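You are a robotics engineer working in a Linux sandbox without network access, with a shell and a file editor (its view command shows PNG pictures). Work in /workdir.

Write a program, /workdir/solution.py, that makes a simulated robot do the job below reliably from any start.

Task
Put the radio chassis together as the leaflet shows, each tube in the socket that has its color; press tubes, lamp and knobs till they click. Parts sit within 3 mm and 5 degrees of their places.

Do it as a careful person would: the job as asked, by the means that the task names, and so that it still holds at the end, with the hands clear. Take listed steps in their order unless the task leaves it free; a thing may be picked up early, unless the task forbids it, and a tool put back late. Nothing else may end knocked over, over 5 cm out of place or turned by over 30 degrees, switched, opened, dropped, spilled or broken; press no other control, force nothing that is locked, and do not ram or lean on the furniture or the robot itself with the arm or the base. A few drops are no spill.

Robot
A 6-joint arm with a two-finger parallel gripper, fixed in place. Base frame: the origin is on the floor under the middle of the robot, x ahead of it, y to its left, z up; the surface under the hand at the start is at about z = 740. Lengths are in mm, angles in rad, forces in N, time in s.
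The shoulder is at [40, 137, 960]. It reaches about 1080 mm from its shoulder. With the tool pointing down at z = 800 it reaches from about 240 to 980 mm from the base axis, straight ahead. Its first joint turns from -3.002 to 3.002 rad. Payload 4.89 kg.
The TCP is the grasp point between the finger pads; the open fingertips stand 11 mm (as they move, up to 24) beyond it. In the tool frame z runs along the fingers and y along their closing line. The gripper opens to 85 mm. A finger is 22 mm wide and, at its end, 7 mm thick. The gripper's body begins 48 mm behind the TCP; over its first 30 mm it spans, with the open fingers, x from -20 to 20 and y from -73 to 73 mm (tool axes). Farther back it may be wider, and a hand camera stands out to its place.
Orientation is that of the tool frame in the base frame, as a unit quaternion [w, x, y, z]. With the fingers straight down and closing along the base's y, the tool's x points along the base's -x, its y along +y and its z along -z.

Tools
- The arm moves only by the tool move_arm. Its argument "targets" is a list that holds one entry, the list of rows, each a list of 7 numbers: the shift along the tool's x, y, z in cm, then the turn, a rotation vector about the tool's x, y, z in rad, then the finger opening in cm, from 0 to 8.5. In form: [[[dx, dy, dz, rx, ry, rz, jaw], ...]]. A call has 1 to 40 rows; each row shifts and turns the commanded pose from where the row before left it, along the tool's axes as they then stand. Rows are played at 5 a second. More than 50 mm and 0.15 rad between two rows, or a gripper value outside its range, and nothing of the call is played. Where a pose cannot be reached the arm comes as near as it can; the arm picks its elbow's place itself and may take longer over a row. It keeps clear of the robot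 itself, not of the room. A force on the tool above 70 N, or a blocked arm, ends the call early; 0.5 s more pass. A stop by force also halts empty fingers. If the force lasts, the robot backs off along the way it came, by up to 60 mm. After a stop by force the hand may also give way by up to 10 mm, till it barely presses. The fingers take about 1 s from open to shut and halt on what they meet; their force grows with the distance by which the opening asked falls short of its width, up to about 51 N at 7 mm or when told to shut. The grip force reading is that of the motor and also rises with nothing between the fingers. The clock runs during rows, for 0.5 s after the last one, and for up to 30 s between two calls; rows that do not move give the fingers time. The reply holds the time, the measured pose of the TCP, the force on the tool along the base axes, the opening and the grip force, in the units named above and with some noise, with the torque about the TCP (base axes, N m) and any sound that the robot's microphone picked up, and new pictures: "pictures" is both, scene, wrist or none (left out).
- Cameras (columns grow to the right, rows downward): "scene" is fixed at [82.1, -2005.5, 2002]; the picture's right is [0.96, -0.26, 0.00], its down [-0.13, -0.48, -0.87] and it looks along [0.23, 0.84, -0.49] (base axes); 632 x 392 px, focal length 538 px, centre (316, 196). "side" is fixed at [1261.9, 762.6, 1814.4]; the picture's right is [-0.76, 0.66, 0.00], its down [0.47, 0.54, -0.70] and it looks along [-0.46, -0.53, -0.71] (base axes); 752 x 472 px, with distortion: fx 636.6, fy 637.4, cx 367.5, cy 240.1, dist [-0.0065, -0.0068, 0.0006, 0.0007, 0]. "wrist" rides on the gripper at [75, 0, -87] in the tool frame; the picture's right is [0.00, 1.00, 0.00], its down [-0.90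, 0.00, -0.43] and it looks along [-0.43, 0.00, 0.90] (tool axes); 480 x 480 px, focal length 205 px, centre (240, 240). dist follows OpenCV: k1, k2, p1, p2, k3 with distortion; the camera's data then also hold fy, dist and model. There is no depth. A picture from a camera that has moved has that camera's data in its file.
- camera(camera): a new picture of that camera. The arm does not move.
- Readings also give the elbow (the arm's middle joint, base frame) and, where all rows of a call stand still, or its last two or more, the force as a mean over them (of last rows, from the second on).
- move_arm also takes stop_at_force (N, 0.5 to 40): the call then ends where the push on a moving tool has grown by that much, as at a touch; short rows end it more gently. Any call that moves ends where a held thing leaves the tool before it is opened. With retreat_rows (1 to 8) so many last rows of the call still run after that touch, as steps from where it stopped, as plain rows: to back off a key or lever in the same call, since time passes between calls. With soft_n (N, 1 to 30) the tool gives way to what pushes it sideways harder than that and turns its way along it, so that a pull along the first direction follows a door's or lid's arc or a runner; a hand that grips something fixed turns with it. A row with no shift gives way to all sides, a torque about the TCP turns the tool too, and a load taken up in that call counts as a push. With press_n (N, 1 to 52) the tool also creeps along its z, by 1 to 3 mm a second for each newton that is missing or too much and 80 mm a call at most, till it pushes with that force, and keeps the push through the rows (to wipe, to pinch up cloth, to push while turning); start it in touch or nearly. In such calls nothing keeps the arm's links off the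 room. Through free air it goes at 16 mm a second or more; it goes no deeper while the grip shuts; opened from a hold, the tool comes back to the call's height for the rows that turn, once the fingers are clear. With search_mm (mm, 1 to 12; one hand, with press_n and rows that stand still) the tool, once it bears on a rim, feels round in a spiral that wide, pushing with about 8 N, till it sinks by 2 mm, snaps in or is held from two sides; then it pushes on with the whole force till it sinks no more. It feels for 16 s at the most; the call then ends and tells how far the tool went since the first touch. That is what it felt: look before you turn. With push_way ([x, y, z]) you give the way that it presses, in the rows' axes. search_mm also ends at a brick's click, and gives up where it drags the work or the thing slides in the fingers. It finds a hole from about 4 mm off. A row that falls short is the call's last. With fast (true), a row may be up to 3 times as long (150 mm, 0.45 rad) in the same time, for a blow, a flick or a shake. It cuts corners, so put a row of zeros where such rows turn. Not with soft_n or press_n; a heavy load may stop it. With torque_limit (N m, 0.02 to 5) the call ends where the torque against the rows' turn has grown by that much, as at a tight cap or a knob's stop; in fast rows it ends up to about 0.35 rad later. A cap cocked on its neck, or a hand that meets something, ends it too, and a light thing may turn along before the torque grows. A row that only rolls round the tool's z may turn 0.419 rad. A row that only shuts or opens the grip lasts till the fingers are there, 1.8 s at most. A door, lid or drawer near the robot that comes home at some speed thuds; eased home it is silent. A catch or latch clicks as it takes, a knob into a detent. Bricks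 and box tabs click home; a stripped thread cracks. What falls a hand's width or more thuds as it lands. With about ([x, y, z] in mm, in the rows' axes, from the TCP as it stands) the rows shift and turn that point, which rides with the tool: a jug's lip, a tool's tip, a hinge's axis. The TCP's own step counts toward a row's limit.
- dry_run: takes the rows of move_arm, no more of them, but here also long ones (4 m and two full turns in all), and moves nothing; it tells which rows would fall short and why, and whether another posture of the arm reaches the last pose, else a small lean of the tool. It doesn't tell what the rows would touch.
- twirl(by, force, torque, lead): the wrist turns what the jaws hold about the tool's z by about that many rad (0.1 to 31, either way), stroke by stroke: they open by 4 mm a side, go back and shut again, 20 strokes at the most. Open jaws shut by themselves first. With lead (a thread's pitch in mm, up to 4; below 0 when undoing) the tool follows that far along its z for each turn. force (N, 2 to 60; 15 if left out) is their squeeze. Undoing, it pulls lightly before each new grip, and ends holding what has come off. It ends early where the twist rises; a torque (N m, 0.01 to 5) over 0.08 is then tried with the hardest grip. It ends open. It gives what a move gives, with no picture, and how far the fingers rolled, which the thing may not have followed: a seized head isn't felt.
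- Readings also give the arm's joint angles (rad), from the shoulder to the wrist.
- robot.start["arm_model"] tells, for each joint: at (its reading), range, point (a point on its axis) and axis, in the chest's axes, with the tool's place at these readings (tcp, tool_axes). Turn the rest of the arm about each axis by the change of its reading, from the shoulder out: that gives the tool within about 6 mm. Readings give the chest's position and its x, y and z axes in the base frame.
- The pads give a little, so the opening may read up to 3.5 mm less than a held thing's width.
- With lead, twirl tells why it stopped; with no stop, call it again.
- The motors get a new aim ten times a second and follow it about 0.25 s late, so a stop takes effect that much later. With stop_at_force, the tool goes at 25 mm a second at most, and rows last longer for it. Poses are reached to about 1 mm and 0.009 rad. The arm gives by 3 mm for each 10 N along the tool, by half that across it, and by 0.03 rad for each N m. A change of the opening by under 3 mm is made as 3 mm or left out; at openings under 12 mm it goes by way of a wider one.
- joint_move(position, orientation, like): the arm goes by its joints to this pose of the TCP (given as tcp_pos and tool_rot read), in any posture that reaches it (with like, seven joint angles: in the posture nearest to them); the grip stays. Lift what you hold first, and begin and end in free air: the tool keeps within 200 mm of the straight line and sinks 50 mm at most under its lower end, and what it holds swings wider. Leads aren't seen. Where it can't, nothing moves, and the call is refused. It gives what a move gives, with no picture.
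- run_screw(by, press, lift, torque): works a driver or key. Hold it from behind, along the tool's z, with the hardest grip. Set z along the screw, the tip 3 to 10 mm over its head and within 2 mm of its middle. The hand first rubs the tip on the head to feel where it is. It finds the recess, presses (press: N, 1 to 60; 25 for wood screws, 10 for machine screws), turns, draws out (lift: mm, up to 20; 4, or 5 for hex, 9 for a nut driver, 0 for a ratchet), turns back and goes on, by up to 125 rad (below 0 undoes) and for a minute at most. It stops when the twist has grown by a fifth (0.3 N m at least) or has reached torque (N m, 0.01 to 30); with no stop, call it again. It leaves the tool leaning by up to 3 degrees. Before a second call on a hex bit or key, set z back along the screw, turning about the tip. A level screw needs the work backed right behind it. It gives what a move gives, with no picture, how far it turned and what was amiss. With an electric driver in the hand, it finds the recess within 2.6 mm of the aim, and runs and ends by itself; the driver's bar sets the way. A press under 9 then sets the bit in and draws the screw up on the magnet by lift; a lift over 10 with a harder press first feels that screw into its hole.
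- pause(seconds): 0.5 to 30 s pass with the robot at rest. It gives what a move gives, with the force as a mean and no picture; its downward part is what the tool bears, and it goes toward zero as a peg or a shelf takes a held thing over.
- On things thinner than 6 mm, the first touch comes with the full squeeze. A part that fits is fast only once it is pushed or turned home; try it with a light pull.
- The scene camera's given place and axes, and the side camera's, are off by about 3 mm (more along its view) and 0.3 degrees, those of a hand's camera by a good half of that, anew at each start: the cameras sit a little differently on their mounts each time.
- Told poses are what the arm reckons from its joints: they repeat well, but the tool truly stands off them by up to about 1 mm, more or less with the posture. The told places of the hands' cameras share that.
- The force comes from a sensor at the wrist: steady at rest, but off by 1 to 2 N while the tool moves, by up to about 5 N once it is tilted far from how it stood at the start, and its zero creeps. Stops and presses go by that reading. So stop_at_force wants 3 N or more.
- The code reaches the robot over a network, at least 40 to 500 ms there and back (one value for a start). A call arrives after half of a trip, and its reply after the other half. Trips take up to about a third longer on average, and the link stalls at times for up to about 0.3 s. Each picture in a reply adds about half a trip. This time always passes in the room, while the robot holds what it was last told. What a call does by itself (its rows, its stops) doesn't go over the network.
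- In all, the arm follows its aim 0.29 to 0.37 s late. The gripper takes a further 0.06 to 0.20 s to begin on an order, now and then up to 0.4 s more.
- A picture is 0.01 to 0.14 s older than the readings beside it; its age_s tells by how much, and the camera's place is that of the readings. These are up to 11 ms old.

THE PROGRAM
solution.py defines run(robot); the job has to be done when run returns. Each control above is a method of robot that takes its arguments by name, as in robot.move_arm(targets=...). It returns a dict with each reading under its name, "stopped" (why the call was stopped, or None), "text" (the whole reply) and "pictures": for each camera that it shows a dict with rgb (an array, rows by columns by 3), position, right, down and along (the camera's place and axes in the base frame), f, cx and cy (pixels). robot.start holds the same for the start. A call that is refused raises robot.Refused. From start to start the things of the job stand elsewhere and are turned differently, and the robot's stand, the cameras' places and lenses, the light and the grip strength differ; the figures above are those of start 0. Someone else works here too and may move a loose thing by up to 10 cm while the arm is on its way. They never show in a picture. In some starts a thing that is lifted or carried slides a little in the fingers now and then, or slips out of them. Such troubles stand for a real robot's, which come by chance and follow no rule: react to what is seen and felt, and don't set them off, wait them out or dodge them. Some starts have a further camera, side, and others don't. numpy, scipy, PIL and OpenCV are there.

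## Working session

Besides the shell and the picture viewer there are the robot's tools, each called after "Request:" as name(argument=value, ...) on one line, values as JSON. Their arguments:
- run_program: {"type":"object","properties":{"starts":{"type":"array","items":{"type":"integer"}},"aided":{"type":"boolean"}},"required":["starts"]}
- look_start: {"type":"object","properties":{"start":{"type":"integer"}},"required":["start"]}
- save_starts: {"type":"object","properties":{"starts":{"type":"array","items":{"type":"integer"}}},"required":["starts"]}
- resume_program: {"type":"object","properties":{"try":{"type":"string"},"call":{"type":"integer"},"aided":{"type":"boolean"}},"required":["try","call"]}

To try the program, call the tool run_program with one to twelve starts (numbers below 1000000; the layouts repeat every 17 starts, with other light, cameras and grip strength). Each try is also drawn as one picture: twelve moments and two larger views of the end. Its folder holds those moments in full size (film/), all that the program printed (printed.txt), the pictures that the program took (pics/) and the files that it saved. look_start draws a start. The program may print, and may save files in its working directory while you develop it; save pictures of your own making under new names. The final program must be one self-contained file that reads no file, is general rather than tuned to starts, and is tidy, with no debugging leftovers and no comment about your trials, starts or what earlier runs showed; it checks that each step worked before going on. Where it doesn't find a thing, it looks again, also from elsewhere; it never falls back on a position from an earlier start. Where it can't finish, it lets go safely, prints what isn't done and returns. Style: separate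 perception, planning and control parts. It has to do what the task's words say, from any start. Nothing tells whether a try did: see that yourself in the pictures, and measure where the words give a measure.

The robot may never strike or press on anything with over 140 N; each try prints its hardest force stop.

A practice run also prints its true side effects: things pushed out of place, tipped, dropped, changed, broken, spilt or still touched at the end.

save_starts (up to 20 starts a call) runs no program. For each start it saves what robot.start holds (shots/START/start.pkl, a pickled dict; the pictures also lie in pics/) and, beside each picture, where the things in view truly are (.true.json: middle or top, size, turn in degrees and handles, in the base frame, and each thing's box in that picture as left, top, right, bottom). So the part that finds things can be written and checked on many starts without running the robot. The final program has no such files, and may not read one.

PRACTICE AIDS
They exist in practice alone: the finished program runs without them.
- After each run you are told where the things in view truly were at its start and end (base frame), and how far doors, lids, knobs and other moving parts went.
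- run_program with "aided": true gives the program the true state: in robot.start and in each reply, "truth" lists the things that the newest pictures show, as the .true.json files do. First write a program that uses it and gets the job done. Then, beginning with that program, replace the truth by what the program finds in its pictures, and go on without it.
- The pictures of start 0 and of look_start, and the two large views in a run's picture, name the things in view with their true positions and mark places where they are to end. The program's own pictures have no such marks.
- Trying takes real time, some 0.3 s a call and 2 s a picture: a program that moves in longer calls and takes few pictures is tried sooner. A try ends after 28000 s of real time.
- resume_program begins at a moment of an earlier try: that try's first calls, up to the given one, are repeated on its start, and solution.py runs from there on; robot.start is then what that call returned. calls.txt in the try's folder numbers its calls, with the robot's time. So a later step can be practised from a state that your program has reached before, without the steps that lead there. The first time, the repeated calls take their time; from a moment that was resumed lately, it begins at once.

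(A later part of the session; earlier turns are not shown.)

```bash
cd /workdir && cat src/e_control.py
```

```text
# ======================================================================================
# Control
# ======================================================================================

ROUNDS = 3
ON_RIM = 3.5


class Trouble(Exception):
    """A step didn't work."""


class Arm:
    """Turns poses into the robot's calls, and keeps track of the pose that the robot is told to hold."""

    def __init__(self, robot):
        self.robot, self.reply = robot, robot.start
        self.aim, self.opening, self.clicks = self.pose, FULL_OPENING, 0

    @property
    def pose(self):
        return read_pose(self.reply)

    @property
    def force(self):
        return np.array(self.reply.get('mean force', self.reply['contact_force']))

    @property
    def width(self):
        return self.reply['gripper_width']

    def follow(self, poses, rest=2, **options):
        """Moves through the poses and rests for some rows. False if the robot stopped short."""
        poses = np.array([self.aim, *poses, *[poses[-1]] * rest])
        steps = inverse(poses[:-1]) @ poses[1:]
        rows = np.c_[steps[:, :3, 3] / 10, rotation_vector(steps), np.full(len(steps), self.opening / 10)]
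        for chunk in np.array_split(rows, -(-len(rows) // 40)):
            self.reply = self.robot.move_arm(targets=[chunk.tolist()], **options)
            self.clicks += 'snap' in self.reply['text']
            trace(self, poses[-1], options)  # dev
            if self.reply['stopped'] or 'out of reach' in self.reply['text']:
                self.aim = self.pose
                return False
        self.aim = poses[-1]
        return True

    def slide(self, goal, step=10.0, **options):
        """Moves straight to a pose near by, in rows of this length."""
        offset, twist = goal[:3, 3] - self.aim[:3, 3], rotation_vector(goal @ inverse(self.aim))
        t = np.linspace(0, 1, 2 + int(max(length(offset) / step, length(twist) / 0.06)))[1:, None]
        return self.follow(moved(turn(t * twist) @ frame(self.aim[:3, :3]), self.aim[:3, 3] + t * offset), **options)

    def settle(self, share=0.5):
        """Brings the reckoned aim nearer to the measured pose; for use at rest in free air."""
        pose = self.pose
        self.aim = moved(turned(self.aim, share * rotation_vector(pose @ inverse(self.aim)), self.aim[:3, 3]),
                         share * (pose[:3, 3] - self.aim[:3, 3]))

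    def set_fingers(self, opening):
        self.opening = min(opening, FULL_OPENING)
        self.follow([self.aim])

    def feel_for_hole(self, force):
        """Lets the robot feel round for the hole under a part that bears on its rim."""
        self.follow([self.aim], press_n=force, search_mm=4, push_way=(-self.aim[2, :3]).tolist())
        self.aim = self.pose

    def press_till_click(self, free_force, limit, lowest):
        """Pushes down ever harder, till a click is heard, the force is at its limit or the tool at its lowest."""
        clicks = self.clicks
        for force in (*np.arange(14, limit, 7), limit):
            missing = force - (self.force - free_force)[2]
            if self.clicks > clicks or self.pose[2, 3] < lowest:
                break
            if missing > 1:
                self.slide(moved(self.aim, -max(0.33 * missing, 1.2) * UP), 1.5)

    def unload(self, free_force):
        """Eases off till the tool barely presses."""
        for _ in range(3):
            push = (self.force - free_force)[2]
            if push > 4:
                self.slide(moved(self.aim, max(0.33 * (push - 1), 1.2) * UP), 4)


class Assembly:
    """Does the job: looks round, then fills the leaflet's seats in turn and checks each."""

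    def __init__(self, robot):
        self.arm = Arm(robot)
        self.scene = Scene(robot.start)
        self.planner = Planner(self.scene, robot.start)
        self.held = self.grip = self.taken_from = None

    # ---- Moving and looking

    def go(self, goal, **options):
        """Moves to a pose, over everything that is known."""
        route = self.planner.route(self.arm.aim, goal, self.arm.width, self.held, self.grip)
        if route is None:
            raise Trouble('there is no free way')
        if not self.arm.follow(route, rest=3, **options):
            raise Trouble('the arm stopped on its way')
        self.arm.settle()

    def view_from(self, pose):
        self.go(pose, pictures='wrist')
        return self.last_view()

    def last_view(self):
        view = View(self.arm.reply, self.scene.camera)
        if self.held:
            self.held.pose = view.tool @ inverse(self.grip)
        keep(self, view)  # dev
        return view

    def look_from(self, poses):
        """Pictures from those of the poses that there is a free way to."""
        views = []
        for pose in poses:
            if pose is not None and self.planner.route(self.arm.aim, pose, self.arm.width, self.held, self.grip) is not None:
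                views.append(self.view_from(pose))
        if not views:
            raise Trouble('there is no free place to look from')
        return views

    def look_round(self, point, headings, slants, distance):
        """Pictures of a point from several sides; the headings count from the robot's line of sight."""
        bearing = np.arctan2(*(point - self.planner.kinematics.base)[1::-1])
        roll = self.planner.kinematics.solve(self.arm.aim)[0][3]
        return self.look_from([self.planner.viewpoint(point, bearing + heading, slant, distance)
                               for heading, slant in zip(sorted(headings, reverse=roll < 0), cycle(slants))])

    def survey(self):
        """Finds the chassis, the trays and the parts."""
        scene, views = self.scene, []
        for height, spacing in ((270, 220), (205, 150)):
            views += self.look_from(self.planner.overview(height, spacing))
            scene.camera.learn_light(views)
            if scene.find_fixture(scene.chassis, scene.volume([scene.chassis], views, *TABLE_AREA), views, lambda places: places[..., 0] > 0):
                break
        else:
            raise Trouble('the chassis is not to be seen')
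        views += self.look_round(scene.chassis.middle, (-2.4, -1.5, -0.8, 0, 0.8, 1.5, 2.4), (0.3, 0.9), 250)
        scene.calibrate(views)
        volume = scene.volume(scene.trays, views, *TABLE_AREA, 40)
        trays = [tray for tray in scene.trays if scene.find_fixture(tray, volume, views, scene.clear_of_fixtures, 10)]
        for tray in trays:
            views += self.look_round(tray.middle + 20 * UP, (-2.6, -1.7, -0.85, 0, 0.85, 1.7, 2.6), (0.35, 0.6), 275)
            scene.adjust_tray(tray, views)
        if not scene.find_parts(views):
            views += self.look_from(self.planner.overview(205, 150))
            scene.find_parts(views)
        for tray in trays:
            scene.adjust_tray(tray, views)

    def search(self, thing):
        """Looks for a thing round the place where it was last, and then all over the table."""
        scene, views = self.scene, []
        if thing in scene.parts:
            thing.lose()
        place = thing.lost_at if thing.pose is None else thing.middle
        if place is not None:
            place = np.array([*place[:2], scene.floor + 25])
            views = self.look_round(place, (-2.2, -1.1, 0, 1.1, 2.2), (0.35, 0.55), 230 + thing.shape.radius / 2)
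            if scene.find_again(thing, views, place, 135 + thing.shape.radius):
                return
        views += self.look_from(self.planner.overview(225, 150))
        if not scene.find_again(thing, views, *TABLE_AREA):
            raise Trouble(f'the {thing.name} is not to be seen')

    def inspect(self, part):
        """Takes a fresh look at a part and its neighbours, and finds what has moved. Returns the pictures."""
        scene = self.scene
        for _ in range(2):
            if part.pose is not None:
                views = self.look_round(part.middle, (-0.7, 0.7), (0.45,), 200)
                if scene.track(part, views, 2.5):
                    for thing in scene.doubted(scene.things(part, *scene.seated_parts()), views):
                        self.search(thing)
                    return views
            self.search(part)
        raise Trouble('it cannot be made out')

    def find_dot(self, can, views):
        """Settles which end of a can has the dot, looking at its ends if need be."""
        for sign in (1, -1):
            if self.scene.turn_dot_up(can, views):
                return
            heading = np.arctan2(*(-sign * can.pose[1::-1, 2]))
            views = self.look_from([self.planner.viewpoint(can.middle, heading, 0.7, 200)])
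        if not self.scene.turn_dot_up(can, views):
            raise Trouble('its dot is not to be seen')

    # ---- Handling

    def take(self, part, transfer, views):
        """Grips a part and lifts it."""
        arm, scene, planned = self.arm, self.scene, part.pose
        arm.set_fingers(transfer.pick.opening)
        view = self.view_from(backed_off(transfer.pick.tool))
        if scene.doubted([part], [view]) or not scene.track(part, views + [view]):
            raise Trouble('it is no longer where it was')
        tool = part.spun_like(part.pose, planned) @ inverse(planned) @ transfer.pick.tool
        if length((tool - transfer.pick.tool)[:3, 3]) > 3:
            raise Trouble('it has shifted')
        if not arm.slide(tool, 2.5, stop_at_force=6):
            if length((arm.pose - tool)[:3, 3]) > 2.5:
                arm.slide(backed_off(tool))
                raise Trouble('the fingers met something')
            arm.slide(backed_off(arm.aim, 1.2))
        grip = inverse(part.pose) @ tool @ shift(*(apply(inverse(tool), arm.pose[:3, 3]) * (1, 0, 1)))
        arm.set_fingers(0)
        if not -4.5 < arm.width - transfer.width < 2.5:
            arm.set_fingers(max(transfer.pick.opening, arm.width + 6))
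            arm.slide(backed_off(tool))
            raise Trouble('the fingers did not meet it rightly')
        self.held, self.grip, part.failures = part, grip, -1
        self.taken_from = replace(transfer, place=transfer.pick, target=part.pose, seat=None)
        if not arm.slide(moved(arm.aim, self.planner.lift(part, tool, transfer.width)), 7, rest=0):
            raise Trouble('the lift was stopped')

    def still_holds(self):
        return self.arm.width > max(self.taken_from.width - 7, 1)

    def line_up(self, transfer):
        """Holds the part over its target, by pictures of both. Returns the stance at the target."""
        scene, part, seat, stance = self.scene, self.held, transfer.seat, transfer.place
        for _ in range(5):
            view = self.view_from(moved(stance.tool, ((seat.depth if seat else 0) + HOVER) * UP))
            if not self.still_holds():
                raise Trouble('it slipped out of the fingers')
            grip = scene.track_held(part, self.grip, view)
            if grip is None:
                raise Trouble('it cannot be made out in the fingers')
            self.grip, part.pose = grip, view.tool @ inverse(grip)
            if seat and not scene.track_chassis(view):
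                self.search(scene.chassis)
            target = scene.seat_pose(seat) if seat else transfer.target
            tool = part.spun_like(target, stance.tool @ inverse(grip)) @ grip
            offset, twist = length((tool - stance.tool)[:3, 3]), length(rotation_vector(inverse(tool) @ stance.tool))
            stance = replace(stance, tool=tool)
            if offset < 2.5 and twist < 0.04:
                return stance
            obstacles = self.planner.obstacles(part)
            if obstacles.clearance(tool[None], stance.opening)[0] < 1 or np.isinf(self.planner.kinematics.strain(tool)):
                stance = self.planner.placement(part, grip, transfer.width, target, seat, obstacles)
                if stance.tool is None:
                    raise Trouble('it has slid too far in the fingers')
        raise Trouble('it keeps shifting in the fingers')

    def insert(self, tool, seat):
        """Lowers the held part into its seat, and presses it as hard as the grip bears. True if it went in."""
        arm = self.arm

        def height():
            return arm.pose[2, 3] - tool[2, 3]

        arm.slide(moved(tool, (seat.depth + 3) * UP))
        free_force, clicks = arm.force, arm.clicks
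        arm.slide(moved(tool, -5 * UP), 1.5, stop_at_force=5)
        report(f'  TOUCH {seat.name} {arm.pose[:3, 3] - tool[:3, 3]}')  # dev
        if height() > ON_RIM and arm.clicks == clicks and self.still_holds():
            arm.feel_for_hole(10)
            report(f'  FELT {seat.name} {arm.pose[:3, 3] - tool[:3, 3]}')  # dev
        inside = height() < max(seat.depth - 3, ON_RIM) if seat.clicks else height() < ON_RIM
        if seat.clicks and inside and arm.clicks == clicks and self.still_holds():
            arm.press_till_click(free_force, 0.45 * arm.reply['gripper_force'], arm.pose[2, 3] - 4)
        report(f'  PRESSED {seat.name} {arm.pose[:3, 3] - tool[:3, 3]} clicks {arm.clicks - clicks} F {arm.force - free_force}')  # dev
        arm.unload(free_force)
        return inside or arm.clicks > clicks

    def press_home(self, part):
        """Presses on a part that stands in its seat with the shut fingertips, till it clicks."""
        arm, stance = self.arm, self.planner.pressing(part)
        if stance.tool is None:
            raise Trouble('there is no room to press it')
        self.go(self.planner.raised(arm.aim, stance.tool[2, 3] + HOVER))
        arm.set_fingers(0)
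        self.go(moved(stance.tool, 8 * UP))
        free_force = arm.force
        arm.slide(moved(stance.tool, -5 * UP), 1.5, stop_at_force=5)
        arm.press_till_click(free_force, 60, stance.tool[2, 3] - 7)
        report(f'  TIP {part.name} {arm.pose[:3, 3] - stance.tool[:3, 3]} F {arm.force - free_force}')  # dev
        arm.slide(moved(stance.tool, 25 * UP), 5)
        arm.settle(1.0)

    def let_go(self, opening):
        """Opens the fingers, draws them back and takes a picture."""
        arm, part = self.arm, self.held
        part.pose, self.held = arm.pose @ inverse(self.grip), None
        arm.set_fingers(max(opening, 14))
        arm.slide(backed_off(arm.aim), 8, pictures='wrist')
        arm.settle(1.0)

    def put_down(self, stance):
        """Lowers the held part till it rests, and lets go."""
        self.arm.slide(moved(stance.tool, -8 * UP), 1.3, stop_at_force=4)
        report(f'  DOWN {self.arm.pose[:3, 3] - stance.tool[:3, 3]}')  # dev
        self.let_go(stance.opening)

    def put_in(self, transfer):
        """Puts the held part into its seat, checks that it sits there, and sees that it has clicked."""
        arm, scene, part, seat = self.arm, self.scene, self.held, transfer.seat
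        clicks = arm.clicks
        for _ in range(3):
            stance = self.line_up(transfer)
            if self.insert(stance.tool, seat):
                break
            transfer = replace(transfer, place=stance)
            arm.slide(moved(arm.aim, (stance.tool[2, 3] + seat.depth + HOVER - arm.aim[2, 3]) * UP), 4)
        else:
            raise Trouble('it does not go in')
        self.let_go(stance.opening)
        part.pose = part.spun_like(scene.seat_pose(seat), part.pose)
        if not (scene.track(part, [self.last_view()]) and scene.is_seated(part, seat)):
            self.inspect(part)
            if not scene.is_seated(part, seat):
                raise Trouble('it does not sit in its place')
        report(f'  SEATED {part.name} {change(part, scene.seat_pose(seat), part.pose, scene.chassis.pose)}')  # dev
        part.pose = part.spun_like(scene.seat_pose(seat), part.pose)
        if seat.clicks and arm.clicks == clicks:
            self.press_home(part)
            if arm.clicks == clicks:
                raise Trouble('it does not click')
        seat.part = part

    def fill(self, seat):
        """Brings a part to a seat, by way of the table if it has to be taken anew."""
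        parts = [part for part in self.scene.loose_parts() if part.name == seat.name]
        part = min(parts, key=lambda part: part.failures - (0 if part.pose is None else 0.5 * part.pose[2, 2]))
        part.failures += 1
        for _ in range(4):
            views = self.inspect(part)
            if part.name == 'coil can':
                self.find_dot(part, views)
            transfer = self.planner.next_transfer(part, seat)
            taken, transfer = (part, transfer) if transfer or part.failures < 2 else self.planner.clearing(part) or (part, None)
            if transfer is None:
                raise Trouble('there is no way to take it')
            plan_note(taken, transfer)  # dev
            self.take(taken, transfer, views)
            if transfer.seat:
                return self.put_in(transfer)
            self.put_down(self.line_up(transfer))
        raise Trouble('it cannot be brought into a fitting pose')

    def recover(self):
        """After trouble: puts down what is held, lifts the hand, and looks for what has slipped out of it."""
        arm, part = self.arm, self.held
        if part and self.still_holds():
            for transfer in (self.planner.way_to_table(part, self.grip, self.taken_from.width), self.taken_from):
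                if transfer and self.held and self.still_holds():
                    with suppress(Trouble):
                        self.go(moved(transfer.place.tool, 25 * UP))
                        self.put_down(transfer.place)
        if self.held and self.still_holds():
            self.put_down(Stance(0, moved(arm.aim, -200 * UP), arm.width + 10))
        if self.held:
            part.pose, self.held = arm.pose @ inverse(self.grip), None
            part.lose()
        arm.slide(self.planner.raised(arm.aim, self.scene.floor + 170), 5, stop_at_force=10)
        if part and part.pose is None:
            arm.set_fingers(FULL_OPENING)
            self.search(part)

    # ---- The job

    def do_step(self, seats):
        """Fills the seats of one step, the farthest first. A seat that gives trouble twice waits for the others."""
        for _, seat, _ in product(range(ROUNDS), sorted(seats, key=lambda seat: -seat.place[0]), range(2)):
            if skip(seat): continue  # dev
            try:
                if seat.part is None:
                    self.fill(seat)
            except Trouble as trouble:
                print(f'{seat.name}: {trouble}')
                report(f'TROUBLE {seat.name}: {trouble}')  # dev
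                with suppress(Trouble):
                    self.recover()
        if ONLY: return True  # dev
        return all(seat.part for seat in seats)

    def check_result(self):
        """Looks at the chassis with the hand clear, and frees the seats whose parts don't sit in them."""
        scene = self.scene
        views = self.look_round(scene.chassis.middle, (-1.4, 0, 1.4), (0.35,), 290)
        for part in scene.doubted(scene.seated_parts(), views):
            report(f'TROUBLE final check {part.name}')  # dev
            next(seat for seat in scene.seats if seat.part is part).part = None

    def work(self):
        self.survey()
        dump(self)  # dev
        if all(self.do_step(seats) for seats in self.scene.steps):
            self.check_result()


def run(robot):
    assembly = Assembly(robot)
    try:
        assembly.work()
    except (Trouble, robot.Refused) as trouble:
        print('The job is given up:', trouble)
        with suppress(Trouble, robot.Refused):
            assembly.recover()
    missing = [seat.name for seat in assembly.scene.seats if seat.part is None]
    print('Not done: ' + ', '.join(missing) if missing else 'The radio is put together.')
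```

Request:
run_program(starts=[207,212,209,213])

```text
start 207: the program ran to its end; ended at 1699 s after 441 calls; force stops 0; side effects: none; picture: runs/013_start207/film.png
truly, at the start (base frame, mm): radio chassis middle [804.0, -167.0, 785.0], turned -90.0 degrees; tube shield middle [489.0, 160.0, 772.0], turned 31.0 degrees; coil can middle [524.0, -520.0, 776.0], turned -143.0 degrees; tube shield middle [517.0, 84.0, 775.0], turned -100.0 degrees; coil can middle [568.0, -302.0, 754.0], turned -13.0 degrees; filter capacitor middle [580.0, 28.0, 779.0], turned -62.0 degrees; radio speaker middle [625.0, -266.0, 757.0], turned 0.0 degrees; dial plate middle [610.0, -455.0, 760.0], turned -90.0 degrees; gold radio tube middle [615.0, 135.0, 785.0], turned -90.0 degrees; red radio tube middle [685.0, 213.0, 785.0], turned -90.0 degrees; green radio tube middle [745.0, 183.0, 753.0], turned 15.0 degrees; white radio tube middle [813.0, 77.0, 758.0], turned 177.0 degrees; black radio tube middle [615.0, 213.0, 791.0], turned -90.0 degrees; dial lamp middle [678.0, 270.0, 747.0], turned 91.0 degrees; small radio knob middle [680.0, -574.0, 754.0], turned 31.0 degrees; large tuning knob middle [498.0, -439.0, 753.0], turned -103.0 degrees
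truly, at the end (base frame, mm): radio chassis middle [804.0, -167.0, 785.0], turned -90.0 degrees; tube shield middle [808.0, -49.0, 809.0], turned 11.0 degrees; coil can middle [808.0, -229.0, 810.0], turned -91.0 degrees; tube shield middle [809.0, -169.0, 809.0], turned -107.0 degrees; coil can middle [809.0, -109.0, 810.0], turned -90.0 degrees; filter capacitor middle [867.0, -118.0, 813.0], turned -66.0 degrees; radio speaker middle [602.0, -163.0, 763.0], turned 155.0 degrees; dial plate middle [610.0, -455.0, 760.0], turned -90.0 degrees; gold radio tube middle [809.0, -49.0, 821.0], turned -92.0 degrees; red radio tube middle [808.0, -169.0, 821.0], turned -143.0 degrees; green radio tube middle [808.0, -289.0, 815.0], turned 165.0 degrees; white radio tube middle [867.0, -50.0, 825.0], turned -117.0 degrees; black radio tube middle [866.0, -186.0, 827.0], turned -117.0 degrees; small radio knob middle [680.0, -574.0, 754.0], turned 31.0 degrees; large tuning knob middle [498.0, -439.0, 753.0], turned -103.0 degrees; small radio knob middle [498.0, -332.0, 752.0], turned 5.0 degrees
speaker: it does not go in
speaker: the speaker is not to be seen
speaker: the speaker is not to be seen
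speaker: the speaker is not to be seen
speaker: the speaker is not to be seen
speaker: the speaker is not to be seen
not done: ['speaker', 'dial plate', 'small knob', 'large knob', 'small knob']
calls 441 views 232 t 1698 cpu 179 mem 533

start 212: the program ran to its end; ended at 1780 s after 431 calls; force stops 0; side effects: none; picture: runs/013_start212/film.png
truly, at the start (base frame, mm): radio chassis middle [847.0, -2.0, 785.0], turned -92.0 degrees; tube shield middle [590.0, 378.0, 775.0], turned -44.0 degrees; coil can middle [743.0, -344.0, 776.0], turned -72.0 degrees; tube shield middle [558.0, 169.0, 772.0], turned -109.0 degrees; coil can middle [534.0, -462.0, 754.0], turned -179.0 degrees; filter capacitor middle [665.0, 207.0, 779.0], turned -90.0 degrees; radio speaker middle [736.0, -247.0, 788.0], turned -90.0 degrees; dial plate middle [660.0, -305.0, 760.0], turned -90.0 degrees; gold radio tube middle [665.0, 285.0, 785.0], turned -90.0 degrees; red radio tube middle [797.0, 240.0, 755.0], turned 7.0 degrees; green radio tube middle [602.0, 235.0, 759.0], turned -92.0 degrees; white radio tube middle [842.0, 323.0, 758.0], turned 179.0 degrees; black radio tube middle [865.0, 431.0, 759.0], turned -148.0 degrees; dial lamp middle [549.0, 277.0, 749.0], turned -120.0 degrees; small radio knob middle [575.0, -362.0, 755.0], turned -107.0 degrees; large tuning knob middle [668.0, -178.0, 752.0], turned 18.0 degrees
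truly, at the end (base frame, mm): radio chassis middle [847.0, -2.0, 785.0], turned -92.0 degrees; tube shield middle [851.0, -5.0, 809.0], turned -69.0 degrees; coil can middle [850.0, -65.0, 810.0], turned -2.0 degrees; tube shield middle [855.0, 115.0, 809.0], turned -119.0 degrees; coil can middle [853.0, 55.0, 810.0], turned 178.0 degrees; filter capacitor middle [910.0, 46.0, 813.0], turned -100.0 degrees; radio speaker middle [793.0, 97.0, 821.0], turned -92.0 degrees; dial plate middle [788.0, -47.0, 816.0], turned -92.0 degrees; gold radio tube middle [855.0, 115.0, 821.0], turned -100.0 degrees; red radio tube middle [851.0, -5.0, 821.0], turned -109.0 degrees; green radio tube middle [848.0, -125.0, 815.0], turned 128.0 degrees; white radio tube middle [913.0, 114.0, 825.0], turned -5.0 degrees; black radio tube middle [909.0, -22.0, 827.0], turned 97.0 degrees; dial lamp middle [791.0, -13.0, 795.0], turned 112.0 degrees; small radio knob middle [781.0, -116.0, 829.0], turned -72.0 degrees; large tuning knob middle [783.0, -55.0, 829.0], turned 97.0 degrees
coil can: it does not go in
coil can: it does not sit in its place
green tube: it has slid too far in the fingers
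not done: []
calls 431 views 157 t 1780 cpu 132 mem 541

start 209: the program ran to its end; ended at 1343 s after 378 calls; force stops 0; side effects: none; picture: runs/013_start209/film.png
truly, at the start (base frame, mm): radio chassis middle [947.0, -60.0, 785.0], turned -94.0 degrees; tube shield middle [700.0, 270.0, 775.0], turned 12.0 degrees; coil can middle [752.0, -520.0, 754.0], turned 32.0 degrees; tube shield middle [680.0, 133.0, 775.0], turned -160.0 degrees; coil can middle [832.0, -445.0, 776.0], turned -90.0 degrees; filter capacitor middle [897.0, 259.0, 773.0], turned 145.0 degrees; radio speaker middle [836.0, -297.0, 788.0], turned -90.0 degrees; dial plate middle [760.0, -355.0, 760.0], turned -90.0 degrees; gold radio tube middle [765.0, 235.0, 785.0], turned -90.0 degrees; red radio tube middle [834.0, 313.0, 785.0], turned -90.0 degrees; green radio tube middle [895.0, 200.0, 753.0], turned -177.0 degrees; white radio tube middle [835.0, 235.0, 789.0], turned -90.0 degrees; black radio tube middle [892.0, 326.0, 762.0], turned 19.0 degrees; dial lamp middle [821.0, 367.0, 747.0], turned 93.0 degrees; small radio knob middle [701.0, -356.0, 755.0], turned 92.0 degrees; large tuning knob middle [661.0, -294.0, 755.0], turned -145.0 degrees
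truly, at the end (base frame, mm): radio chassis middle [947.0, -60.0, 785.0], turned -94.0 degrees; tube shield middle [950.0, -62.0, 809.0], turned -5.0 degrees; coil can middle [954.0, -3.0, 810.0], turned 86.0 degrees; tube shield middle [958.0, 58.0, 809.0], turned -168.0 degrees; coil can middle [948.0, -123.0, 810.0], turned -94.0 degrees; filter capacitor middle [1012.0, -15.0, 813.0], turned 117.0 degrees; radio speaker middle [896.0, 41.0, 821.0], turned -94.0 degrees; dial plate middle [887.0, -103.0, 816.0], turned -94.0 degrees; gold radio tube middle [959.0, 57.0, 821.0], turned -130.0 degrees; red radio tube middle [951.0, -62.0, 821.0], turned -161.0 degrees; green radio tube middle [943.0, -182.0, 815.0], turned -108.0 degrees; white radio tube middle [1016.0, 54.0, 825.0], turned -104.0 degrees; black radio tube middle [1008.0, -82.0, 827.0], turned 173.0 degrees; small radio knob middle [877.0, -172.0, 829.0], turned 116.0 degrees; large tuning knob middle [881.0, -110.0, 829.0], turned -120.0 degrees; small radio knob middle [886.0, -32.0, 829.0], turned -99.0 degrees
not done: []
calls 378 views 127 t 1342 cpu 100 mem 536

start 213: the program ran to its end; ended at 1243 s after 338 calls; force stops 0; side effects: none; picture: runs/013_start213/film.png
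truly, at the start (base frame, mm): radio chassis middle [939.0, -59.0, 785.0], turned -87.0 degrees; tube shield middle [688.0, 347.0, 775.0], turned 157.0 degrees; coil can middle [832.0, -383.0, 776.0], turned -90.0 degrees; tube shield middle [690.0, 160.0, 775.0], turned -90.0 degrees; coil can middle [832.0, -445.0, 776.0], turned -90.0 degrees; filter capacitor middle [802.0, 179.0, 779.0], turned -147.0 degrees; radio speaker middle [836.0, -297.0, 788.0], turned -90.0 degrees; dial plate middle [760.0, -355.0, 760.0], turned -90.0 degrees; gold radio tube middle [898.0, 315.0, 755.0], turned 18.0 degrees; red radio tube middle [941.0, 132.0, 755.0], turned 144.0 degrees; green radio tube middle [924.0, 201.0, 753.0], turned 126.0 degrees; white radio tube middle [835.0, 235.0, 789.0], turned -90.0 degrees; black radio tube middle [765.0, 313.0, 791.0], turned -90.0 degrees; dial lamp middle [669.0, 211.0, 753.0], turned 46.0 degrees; small radio knob middle [656.0, -465.0, 755.0], turned -7.0 degrees; large tuning knob middle [646.0, -346.0, 753.0], turned -103.0 degrees
truly, at the end (base frame, mm): radio chassis middle [939.0, -59.0, 785.0], turned -87.0 degrees; tube shield middle [936.0, 59.0, 809.0], turned 14.0 degrees; coil can middle [941.0, 0.0, 810.0], turned 3.0 degrees; tube shield middle [943.0, -59.0, 809.0], turned 21.0 degrees; coil can middle [947.0, -120.0, 810.0], turned 3.0 degrees; filter capacitor middle [999.0, -5.0, 813.0], turned -152.0 degrees; radio speaker middle [876.0, 35.0, 821.0], turned -87.0 degrees; dial plate middle [884.0, -109.0, 816.0], turned -87.0 degrees; gold radio tube middle [937.0, 59.0, 821.0], turned 168.0 degrees; red radio tube middle [943.0, -60.0, 821.0], turned -99.0 degrees; green radio tube middle [950.0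, -180.0, 815.0], turned 46.0 degrees; white radio tube middle [995.0, 63.0, 825.0], turned -99.0 degrees; black radio tube middle [1002.0, -73.0, 827.0], turned -109.0 degrees; dial lamp middle [884.0, -74.0, 795.0], turned -179.0 degrees; small radio knob middle [883.0, -178.0, 829.0], turned 8.0 degrees; large tuning knob middle [879.0, -116.0, 829.0], turned -114.0 degrees
not done: []
calls 338 views 129 t 1243 cpu 149 mem 534
```

```bash
cd /workdir && python dev/lg.py 013
```

```text
== 207 L3 seated 11 30 views, mount [-0.99 -0.32 -5.18] floor 741.4
 felt-capacitor coil:1>0S coil:59>30 felt-black white:39>45 green:60>30 lamp:41>45 felt-lamp speaker:58>26S felt-speaker felt-speaker felt-speaker !!speaker: it does not go in
 <speaker 0.55 none> <speaker 0.55 none> !!speaker: the speaker is not to be seen
 <speaker 0.55 none> <speaker 0.55 none> !!speaker: the speaker is not to be seen
 <speaker 0.55 none> <speaker 0.55 none> !!speaker: the speaker is not to be seen
 <speaker 0.55 none> <speaker 0.55 none> !!speaker: the speaker is not to be seen
 <speaker 0.55 none> <speaker 0.55 none> !!speaker: the speaker is not to be seen

== 209 L5 seated 16 30 views, mount [0.72 0.48 0.53] floor 740.8
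 coil:1>0S coil:59>30 black:7>16S black:60>30 green:29>60 felt-green lamp:43>45
== 212 L8 seated 16 30 views, mount [ 0.7 1.81 -5.11] floor 740.5
 felt-capacitor felt-coil felt-coil felt-coil !!coil can: it does not go in
 coil:60>30 <coil can 0.88> !!coil can: it does not sit in its place
 coil:10>0S coil:59>30 black:61>30 white:33>60 felt-white green:14>75S !!green tube: it has slid too far in the fingers
 green:44>45 red:13>75S lamp:59>45
== 213 L9 seated 16 30 views, mount [1.03 1.05 2.11] floor 739.8
 felt-black green:1>1S green:58>30 felt-green red:31>60 gold:57>30 lamp:0>0S lamp:43>45 felt-lamp felt-small
```

View /workdir/runs/013_start207/film.png

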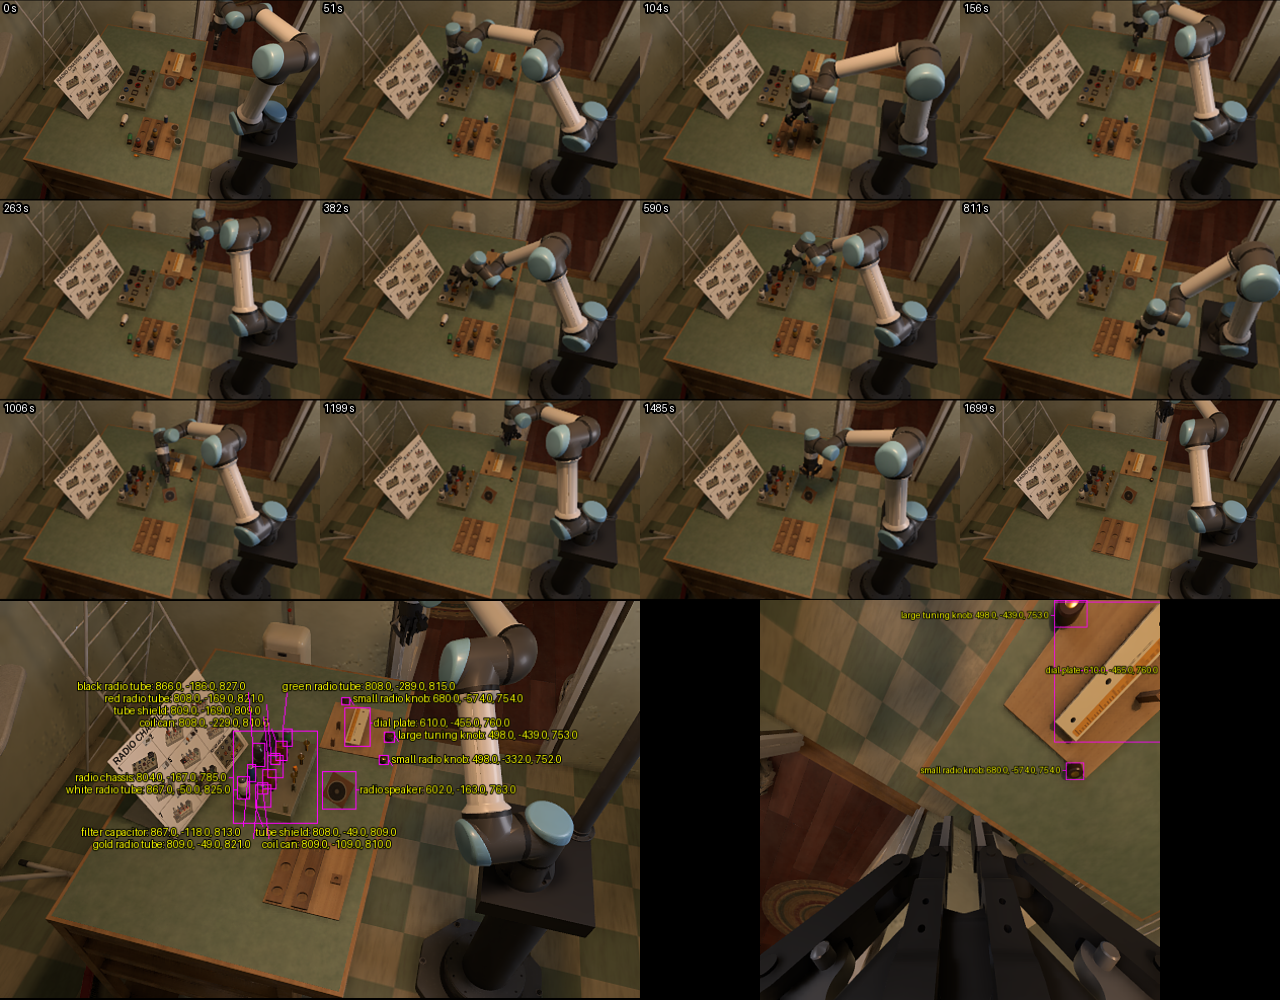

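```bash
cd /workdir && grep -n "speaker" runs/013_start207/log.txt | head -40; awk '/PLAN speaker/{f=1} f' runs/013_start207/log.txt | head -120 | cut -c1-220
```

```text
68:  found speaker 0.88 [ 625.  -265.   758.1] tilt 127.2 az 90 yaw -90.7
69:  track speaker True 0.73 n1042 foot [-0.1 -0.1  0.2] deg [-0.   0.  -0.1]
546:  track speaker True 0.81 n464 foot [ 0.5 -0.   0.1] deg [-0.3  0.   0.1]
548:PLAN speaker [ 625.4 -265.3  758.2] tilt 127.5 az 90 yaw -90.8 lean 58>26 stage cost 5.6 open 85 w 82
553:  track speaker True 0.72 n656 foot [ 0.   0.  -0.4] deg [ 0.1 -0.2 -0. ]
560:  held speaker 0.77 n179 foot [-0.5 -0.  -0.3] deg [-0.   0.2 -0. ]
569:  track speaker True 0.80 n448 foot [ 0.4 -0.5 -1.5] deg [-2.2 -1.1 -0.4]
571:PLAN speaker [ 607.1 -164.4  764.6] tilt 41.5 az -60 yaw -61.1 lean 41>0 seat cost 1.5 open 21 w 5
576:  track speaker True 0.73 n554 foot [-0.   0.1 -0.1] deg [ 0.3  0.4 -0. ]
582:  held speaker 0.69 n63 foot [-2.6 -0.1  1.6] deg [-0.  -1.6 -0.3]
586:  TOUCH speaker [-0.4  -0.27 28.33]
588:  FELT speaker [ 1.4   4.23 23.53]
589:  PRESSED speaker [ 1.4   4.23 23.53] clicks 0 F [-0.22  0.84  7.32]
596:  held speaker 0.80 n89 foot [ 4.9 -0.   1.1] deg [-0.   4.4  0.2]
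600:  held speaker 0.70 n87 foot [ 0.   0.1 -0. ] deg [-0.1  0.   0. ]
604:  TOUCH speaker [ 0.66 -0.49 26.68]
606:  FELT speaker [ 0.76  2.91 23.48]
607:  PRESSED speaker [ 0.76  2.91 23.48] clicks 0 F [0.03 0.29 7.2 ]
612:  held speaker 0.70 n98 foot [ 4.7  0.1 -0.8] deg [-0.2  3.7  0.2]
616:  held speaker 0.71 n97 foot [-0. -0. -0.] deg [-0.  0.  0.]
620:  TOUCH speaker [ 0.41  0.37 27.37]
622:  FELT speaker [ 0.81 -4.53 24.47]
623:  PRESSED speaker [ 0.81 -4.53 24.47] clicks 0 F [-0.72  0.49  7.31]
626:TROUBLE speaker: it does not go in
638:  track speaker False 0.34 n477 foot [-3.8 -0.3 -2. ] deg [-2.5  1.4  2.8]
649:  found speaker 0.55 none
690:  found speaker 0.55 none
691:TROUBLE speaker: the speaker is not to be seen
703:  found speaker 0.55 none
744:  found speaker 0.55 none
745:TROUBLE speaker: the speaker is not to be seen
757:  found speaker 0.55 none
798:  found speaker 0.55 none
799:TROUBLE speaker: the speaker is not to be seen
811:  found speaker 0.55 none
852:  found speaker 0.55 none
853:TROUBLE speaker: the speaker is not to be seen
865:  found speaker 0.55 none
906:  found speaker 0.55 none
907:TROUBLE speaker: the speaker is not to be seen
PLAN speaker [ 625.4 -265.3  758.2] tilt 127.5 az 90 yaw -90.8 lean 58>26 stage cost 5.6 open 85 w 82
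    #265 t953 [ 616.6 -265.9  882.2] e[-0.   0.1  0.3] r0.002 F[0.16 0.04 0.13] w85.0 g0.1  
    #266 t962 [ 625.1 -203.3  787.2] e[-0.7  0.1 -0. ] r0.004 F[-2.16 -0.64  0.99] w85.0 g0.1 pictures 
    view 95
  watch 
  track speaker True 0.72 n656 foot [ 0.   0.  -0.4] deg [ 0.1 -0.2 -0. ]
    #267 t967 [ 625.4 -241.8  762.6] e[-0.3 -0.5 -0.2] r0.006 F[-2.39 -0.23  0.54] w85.0 g0.1 stop_at_force 
    #268 t968 [ 625.4 -241.6  762.8] e[-0.3 -0.3  0. ] r0.006 F[-2.43 -0.04  0.69] w81.9 g43.0  
    #269 t971 [ 625.4 -241.8  797.3] e[-0.3 -0.5 -0.5] r0.005 F[-2.3 -0.1 -0.8] w81.9 g42.4  
    #270 t977 [ 615.2 -197.6  892.5] e[  7.8 -35.5  89.8] r1.240 F[-1.9 -0.2 -0.9] w81.9 g42.9 pictures 
    #271 t983 [ 607.1 -162.5  802.4] e[-0.3 -0.4 -0.3] r0.007 F[-1.8  -0.46 -0.35] w81.9 g43.5 pictures 
    view 96
  held speaker 0.77 n179 foot [-0.5 -0.  -0.3] deg [-0.   0.2 -0. ]
    #272 t986 [ 606.3 -162.4  787.9] e[-1.  -0.6  8.1] r0.006 F[-1.7  0.2  0.6] w81.9 g43.1 stop_at_force stopped in row 15: the force on the tool changed by as much as was asked; the commanded pose now lies on the row's
  DOWN [-1.02 -0.56  0.05]
    #273 t988 [ 606.3 -162.4  787.9] e[0. 0. 0.] r0.000 F[-1.9  -0.24  0.6 ] w85.0 g0.1  
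    #274 t990 [ 596.7 -145.1  827.9] e[ 0.1 -0.1 -0.4] r0.000 F[-1.45 -0.23  0.02] w85.0 g0.0 pictures 
    #275 t994 [ 610.  -166.   865.3] e[-0.   0.2 -0. ] r0.007 F[-0.32  0.08 -0.02] w85.0 g0.1 pictures 
    view 97
    #276 t999 [ 609.6 -162.4  865.5] e[ 0.2 -0.1  0.2] r0.002 F[-0.12 -0.24  0.21] w85.0 g0.0 pictures 
    view 98
  track speaker True 0.80 n448 foot [ 0.4 -0.5 -1.5] deg [-2.2 -1.1 -0.4]
  watch 
PLAN speaker [ 607.1 -164.4  764.6] tilt 41.5 az -60 yaw -61.1 lean 41>0 seat cost 1.5 open 21 w 5
    #277 t1002 [ 609.6 -162.4  865.5] e[ 0.1 -0.1  0.1] r0.003 F[-0.15 -0.25  0.15] w20.3 g0.1  
    #278 t1006 [ 634.1 -212.4  846.6] e[-0.7 -0.1  0.1] r0.002 F[ 3.59 -0.97 -0.1 ] w20.3 g0.0 pictures 
    view 99
  watch 
  track speaker True 0.73 n554 foot [-0.   0.1 -0.1] deg [ 0.3  0.4 -0. ]
    #279 t1011 [ 619.8 -186.9  811.5] e[-0.5 -0.2 -0.7] r0.001 F[ 3.97 -1.28  0.35] w20.3 g0.0 stop_at_force 
    #280 t1013 [ 619.9 -187.   811.5] e[-0.4 -0.3 -0.7] r0.003 F[ 3.97 -1.4   0.45] w4.9 g41.6  
    #281 t1015 [ 619.7 -186.5  846.1] e[-0.6  0.2 -1.1] r0.001 F[ 3.7 -1.1 -1.5] w4.9 g41.8  
    #282 t1022 [731.8 -68.9 921. ] e[-0.6 -0.3 -0.9] r0.006 F[ 0.28 -0.21 -0.84] w4.9 g41.6 pictures 
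    view 100
  held speaker 0.69 n63 foot [-2.6 -0.1  1.6] deg [-0.  -1.6 -0.3]
  chassis 0.58 n492 foot [0.1 0.1 0. ] deg [0. 0. 0.]
    #283 t1024 [731.7 -68.7 911.8] e[-0.7  0.2 -0.2] r0.006 F[ 0.14 -0.22 -0.53] w4.9 g42.2  
    #284 t1026 [732.  -69.2 905.9] e[-0.4 -0.3 33.3] r0.004 F[0.4 0.1 1.2] w4.9 g42.2 stop_at_force stopped in row 7: the force on the tool changed by as much as was asked; the commanded pose now lies on the row's line, 
  TOUCH speaker [-0.4  -0.27 28.33]
    #285 t1043 [733.8 -64.7 901.1] e[ 1.8  4.5 -4.8] r0.043 F[-0.08  0.62  6.79] w5.2 g41.7 press_n search_mm push_way the tool went since the first touch: [1.8, 4.1, -4.8]
  FELT speaker [ 1.4   4.23 23.53]
  PRESSED speaker [ 1.4   4.23 23.53] clicks 0 F [-0.22  0.84  7.32]
    #286 t1045 [734.5 -65.5 901.1] e[ 0.7 -0.8 -2.1] r0.005 F[-1.88  0.89  3.87] w4.9 g41.5  
    #287 t1046 [734.3 -65.8 901.2] e[ 0.5 -1.1 -3.2] r0.010 F[-1.57  1.68  3.72] w4.9 g41.4  
    #288 t1047 [734.7 -66.  901.4] e[ 0.9 -1.3 -4.2] r0.009 F[-1.76  1.08  1.11] w4.9 g41.5  
    #289 t1050 [735.2 -66.  919.5] e[ 1.4 -1.3 -3.5] r0.013 F[ 0.02 -0.09 -1.17] w4.9 g41.4  
    #290 t1051 [733.4 -70.7 919.3] e[ 1.  -1.8 -3.7] r0.007 F[ 0.12  0.04 -0.93] w4.9 g41.8 pictures 
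    view 101
  held speaker 0.80 n89 foot [ 4.9 -0.   1.1] deg [-0.   4.4  0.2]
  chassis 0.58 n506 foot [-0.2  0.  -0. ] deg [ 0. -0.  0.]
    #291 t1054 [732.3 -72.3 922.2] e[ 0.2 -0.9 -1.8] r0.009 F[ 0.47 -0.12 -0.67] w4.9 g40.8 pictures 
    view 102
  held speaker 0.70 n87 foot [ 0.   0.1 -0. ] deg [-0.1  0.   0. ]
  chassis 0.60 n471 foot [ 0.1 -0.1  0. ] deg [0. 0. 0.]
    #292 t1056 [732.4 -72.1 911.7] e[ 0.3 -0.5 -1.3] r0.007 F[ 0.12 -0.15 -0.53] w4.9 g41.5  
    #293 t1058 [732.8 -72.1 905.3] e[ 0.7 -0.5 31.7] r0.005 F[ 0.5 -0.9  0.8] w4.9 g41.4 stop_at_force stopped in row 8: the force on the tool changed by as much as was asked; the commanded pose now lies on the row's lin
  TOUCH speaker [ 0.66 -0.49 26.68]
    #294 t1076 [732.9 -68.7 902.1] e[ 0.1  3.4 -3.2] r0.012 F[0.15 0.14 6.67] w4.9 g41.7 press_n search_mm push_way the tool went since the first touch: [0.0, 3.2, -3.0]
  FELT speaker [ 0.76  2.91 23.48]
  PRESSED speaker [ 0.76  2.91 23.48] clicks 0 F [0.03 0.29 7.2 ]
    #295 t1077 [733.5 -68.5 902.3] e[ 0.6  0.2 -1.8] r0.006 F[-0.91  0.08  3.12] w4.9 g41.4  
    #296 t1079 [733.4 -68.6 920.9] e[ 0.5  0.1 -3.1] r0.013 F[ 0.42  0.03 -1.62] w4.9 g41.4  
    #297 t1081 [733.  -71.5 920.7] e[ 0.9  0.1 -3.3] r0.014 F[ 0.65  0.02 -1.62] w4.9 g41.3 pictures 
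    view 103
  held speaker 0.70 n98 foot [ 4.7  0.1 -0.8] deg [-0.2  3.7  0.2]
  chassis 0.57 n465 foot [0.1 0.1 0. ] deg [0. 0. 0.]
    #298 t1083 [732.4 -73.  921.9] e[ 0.4  0.2 -1.5] r0.007 F[ 0.6  -0.13 -1.09] w4.9 g41.6 pictures 
    view 104
  held speaker 0.71 n97 foot [-0. -0. -0.] deg [-0.  0.  0.]
  chassis 0.57 n453 foot [ 0.   0.2 -0. ] deg [-0.  0.  0.]
    #299 t1085 [732.3 -72.8 911.8] e[ 0.4  0.3 -0.5] r0.007 F[ 0.78 -0.06 -0.65] w4.9 g42.0  
    #300 t1087 [732.3 -72.7 905.3] e[ 0.4  0.4 32.4] r0.007 F[ 1.  -0.3  0.5] w4.9 g41.3 stop_at_force stopped in row 8: the force on the tool changed by as much as was asked; the commanded pose now lies on the row's lin
  TOUCH speaker [ 0.41  0.37 27.37]
    #301 t1105 [732.7 -77.6 902.4] e[ 0.4 -4.9 -2.9] r0.008 F[0.06 0.43 6.66] w4.9 g41.4 press_n search_mm push_way the tool went since the first touch: [0.6, -5.0, -2.7]
  FELT speaker [ 0.81 -4.53 24.47]
  PRESSED speaker [ 0.81 -4.53 24.47] clicks 0 F [-0.72  0.49  7.31]
    #302 t1106 [732.2 -78.  902.2] e[-0.5 -0.4 -2.3] r0.010 F[1.78 0.53 2.4 ] w4.9 g41.9  
    #303 t1108 [732.1 -77.7 919.2] e[-0.6 -0.1 -4.1] r0.013 F[ 0.6  -0.5  -1.89] w4.9 g41.4  
TROUBLE speaker: it does not go in
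    #304 t1113 [ 640.6 -147.9  939.6] e[ 50.2  38.2 101.8] r0.771 F[ 1.9 -1.1 -0.8] w4.9 g41.1  
    #305 t1118 [ 589.2 -186.4  835.1] e[-1.2 -0.3 -2.7] r0.008 F[ 1.01 -2.21 -0.9 ] w4.9 g41.8  
    #306 t1123 [ 589.1 -186.8  810.8] e[-1.3 -0.7  6. ] r0.007 F[ 1.  -1.5 -0.5] w4.9 g41.2 stop_at_force stopped in row 22: the force on the tool changed by as much as was asked; the commanded pose now lies on the row's
  DOWN [-1.3  -0.7  -2.02]
    #307 t1125 [ 589.1 -186.8  810.9] e[0.  0.  0.1] r0.003 F[ 0.88 -1.5   0.24] w14.0 g0.2  
    #308 t1127 [ 569.1 -210.9  843.6] e[-0.2  0.1  0.4] r0.003 F[ 0.88 -1.23 -0.05] w14.0 g0.0 pictures 
    #309 t1131 [ 569.2 -211.2  910.5] e[ 0.1 -0.3 -0.9] r0.002 F[ 0.89 -1.66 -0.15] w14.0 g0.1 stop_at_force 
    #310 t1138 [ 608.7 -162.7  862.3] e[-0.4 -0.4 -0.9] r0.003 F[ 0.2  -0.34  0.3 ] w14.0 g0.0 pictures 
    view 105
    #311 t1143 [ 610.  -166.   862.5] e[ 0.3  0.2 -0.7] r0.005 F[-0.37  0.05 -0.23] w14.0 g0.1 pictures 
    view 106
  track speaker False 0.34 n477 foot [-3.8 -0.3 -2. ] deg [-2.5  1.4  2.8]
    #312 t1149 [ 613.9 -161.1  922.1] e[-0.1 -0.1 -0.7] r0.004 F[ 0.11  0.04 -0.45] w14.0 g0.1 pictures 
    view 107
    #313 t1154 [ 601.6 -126.4  918. ] e[ 0.1 -0.1 -0.2] r0.004 F[-0.21 -0.54 -0.28] w14.0 g0.1 pictures 
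    view 108
    #314 t1159 [ 599.7 -160.9  922.7] e[-0.3  0.2 -0.1] r0.003 F[ 0.03  0.15 -0.13] w14.0 g0.0 pictures 
    view 109
    #315 t1165 [ 579.4 -191.2  917.6] e[ 0.   0.4 -0.6] r0.002 F[0.45 0.06 0.02] w14.0 g0.1 pictures 
    view 110
    #316 t1169 [ 608.2 -171.9  922.8] e[-0.2  0.4 -0. ] r0.003 F[ 0.16 -0.14 -0.17] w14.0 g0.1 pictures 
    view 111
  found speaker 0.55 none
    #317 t1181 [459.5 324.6 966.8] e[-0.6 -0.4  0.4] r0.003 F[ 0.58 -0.52 -0.53] w14.0 g0.0 pictures 
    view 112
    #318 t1184 [546.5 136.8 966.7] e[-0.   0.2  0.3] r0.003 F[ 0.15  0.48 -0.4 ] w14.0 g0.1 pictures 
    view 113
    #319 t1187 [558.5 -70.1 966.6] e[-0.4  0.1  0.2] r0.003 F[ 0.21  0.45 -0.39] w14.0 g0.0 pictures 
    view 114
    #320 t1190 [ 494.5 -267.2  966.4] e[-1.2  0.4 -0. ] r0.004 F[ 0.54  0.19 -0.2 ] w14.0 g0.1 pictures 
    view 115
    #321 t1193 [ 364.7 -428.5  967. ] e[-0.7  0.3  0.6] r0.006 F[ 0.3   0.01 -0.25] w14.0 g0.1 pictures 
    view 116
    #322 t1196 [ 431.5 -564.   966.6] e[ 0.2 -0.   0.2] r0.006 F[0.07 0.36 0.  ] w14.0 g0.1 pictures 
    view 117
    #323 t1199 [ 563.4 -431.5  966.8] e[-0.3  0.2  0.4] r0.006 F[-0.32 -0.2  -0.06] w14.0 g0.0 pictures 
    view 118
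    #324 t1202 [ 656.3 -269.5  966.2] e[-0.6 -0.  -0.2] r0.006 F[ 0.45 -0.2  -0.14] w14.0 g0.1 pictures 
    view 119
    #325 t1205 [704.5 -88.2 965.9] e[ 0.   0.3 -0.5] r0.007 F[ 0.57 -0.52 -0.11] w14.0 g0.0 pictures 
    view 120
```

```bash
cd /workdir && cat dev/rv.py dev/lg.py; ls runs/013_start207
```

```text
"""helpers for recorded runs"""
from lib import *
import lib
LOG=[]; lib.report=LOG.append
class Run:
    def __init__(s,name):
        s.dir=sorted(glob.glob(f'/workdir/runs/{name}' if '_' in str(name) else f'/workdir/runs/*_start{name}'))[-1]
        s.d=d=pickle.load(open(s.dir+'/views.pkl','rb')); s.start=d['start']; s.sc=Scene(s.start); s.cache={}; s.n=len(d['shots'])
        s.sc.camera.learn_light([s.view(k) for k in range(9)])
    def view(s,k):
        if k not in s.cache:
            r=dict(s.d['shots'][k]); w=dict(r['pictures']['wrist']); w['rgb']=cv2.imdecode(w['rgb'],1); r['pictures']={'wrist':w}; s.cache[k]=View(r,s.sc.camera)
        return s.cache[k]
    def at(s,k):
        st=s.d['surveyed'][1] if k=='s' else s.d['end'] if k=='e' else s.d['shots'][k]['state']; sc=s.sc
        sc.camera.mount=st['mount'].copy(); sc.floor=st['floor']
        for x,p in zip((sc.chassis,*sc.trays,*sc.parts),st['poses']): x.pose=p
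        for x,i in zip(sc.seats,st['seats']): x.part=None if i is None else sc.parts[i]
        s.held=None if st['held'] is None else sc.parts[st['held']]; s.grip=st['grip']
        return sc
    def part(s,name,i=0): return [p for p in s.sc.parts if name in p.name][i]
    def crop(s,k,c,half=60,px=300,model=True,after=1):
        sc=s.at(min(k+after,s.n-1)); v=s.view(k); u=v.project(c).astype(int); h=int(min(230,half*205/apply(inverse(v.pose),c)[2]))
        return cv2.resize(overlay(v,sc.bodies() if model else [],4,(u[0]-h,u[1]-h,u[0]+h,u[1]+h)),(px,px),interpolation=cv2.INTER_AREA)
"""lg.py run-prefix: one line per part and start"""
import sys,glob,re
for d in sorted(glob.glob(f'/workdir/runs/{sys.argv[1]}*')):
    try: L=open(d+'/log.txt').read().split('\n')
    except FileNotFoundError: print(d,'no log'); continue
    out=[]; full=len(sys.argv)>2
    for l in L:
        t=l.strip()
        if t.startswith('SURVEYED'): out.append(re.sub(r'\s+',' ',t[9:])+'\n')
        elif t.startswith('TROUBLE'): out.append('!!'+t[8:]+'\n')
        elif t.startswith('PLAN'):
            m=re.search(r'PLAN (.*?) \[.*lean (\S+) (\S+)',t); a,b=map(int,m[2].split('>'))
            if full or b>20 or m[3]=='stage': out.append(f"{m[1].split()[0]}:{m[2]}{'S' if m[3]=='stage' else ''}")
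        elif t.startswith('FELT'): out.append('felt-'+t.split()[1])
        elif t.startswith('found') and (' 0.00 ' in t or any('views' in o for o in out)): out.append('<'+' '.join(t.split('[')[0].split()[1:])+'>')
        elif t.startswith('SEATED'):
            v=[float(x) for x in re.findall(r'-?\d+\.\d*',t)]
            if max(map(abs,v[:3]))>2.2 or max(map(abs,v[3:]))>3.5: out.append('('+re.sub(r'\s+',' ',t[7:])+')')
    s=int(d.split('start')[-1]); print(f'== {s} L{s%17} seated {sum("SEATED" in l for l in L)}',' '.join(out))
calls.txt
film
film.png
log.txt
pics
printed.txt
solution.py
views.pkl
```

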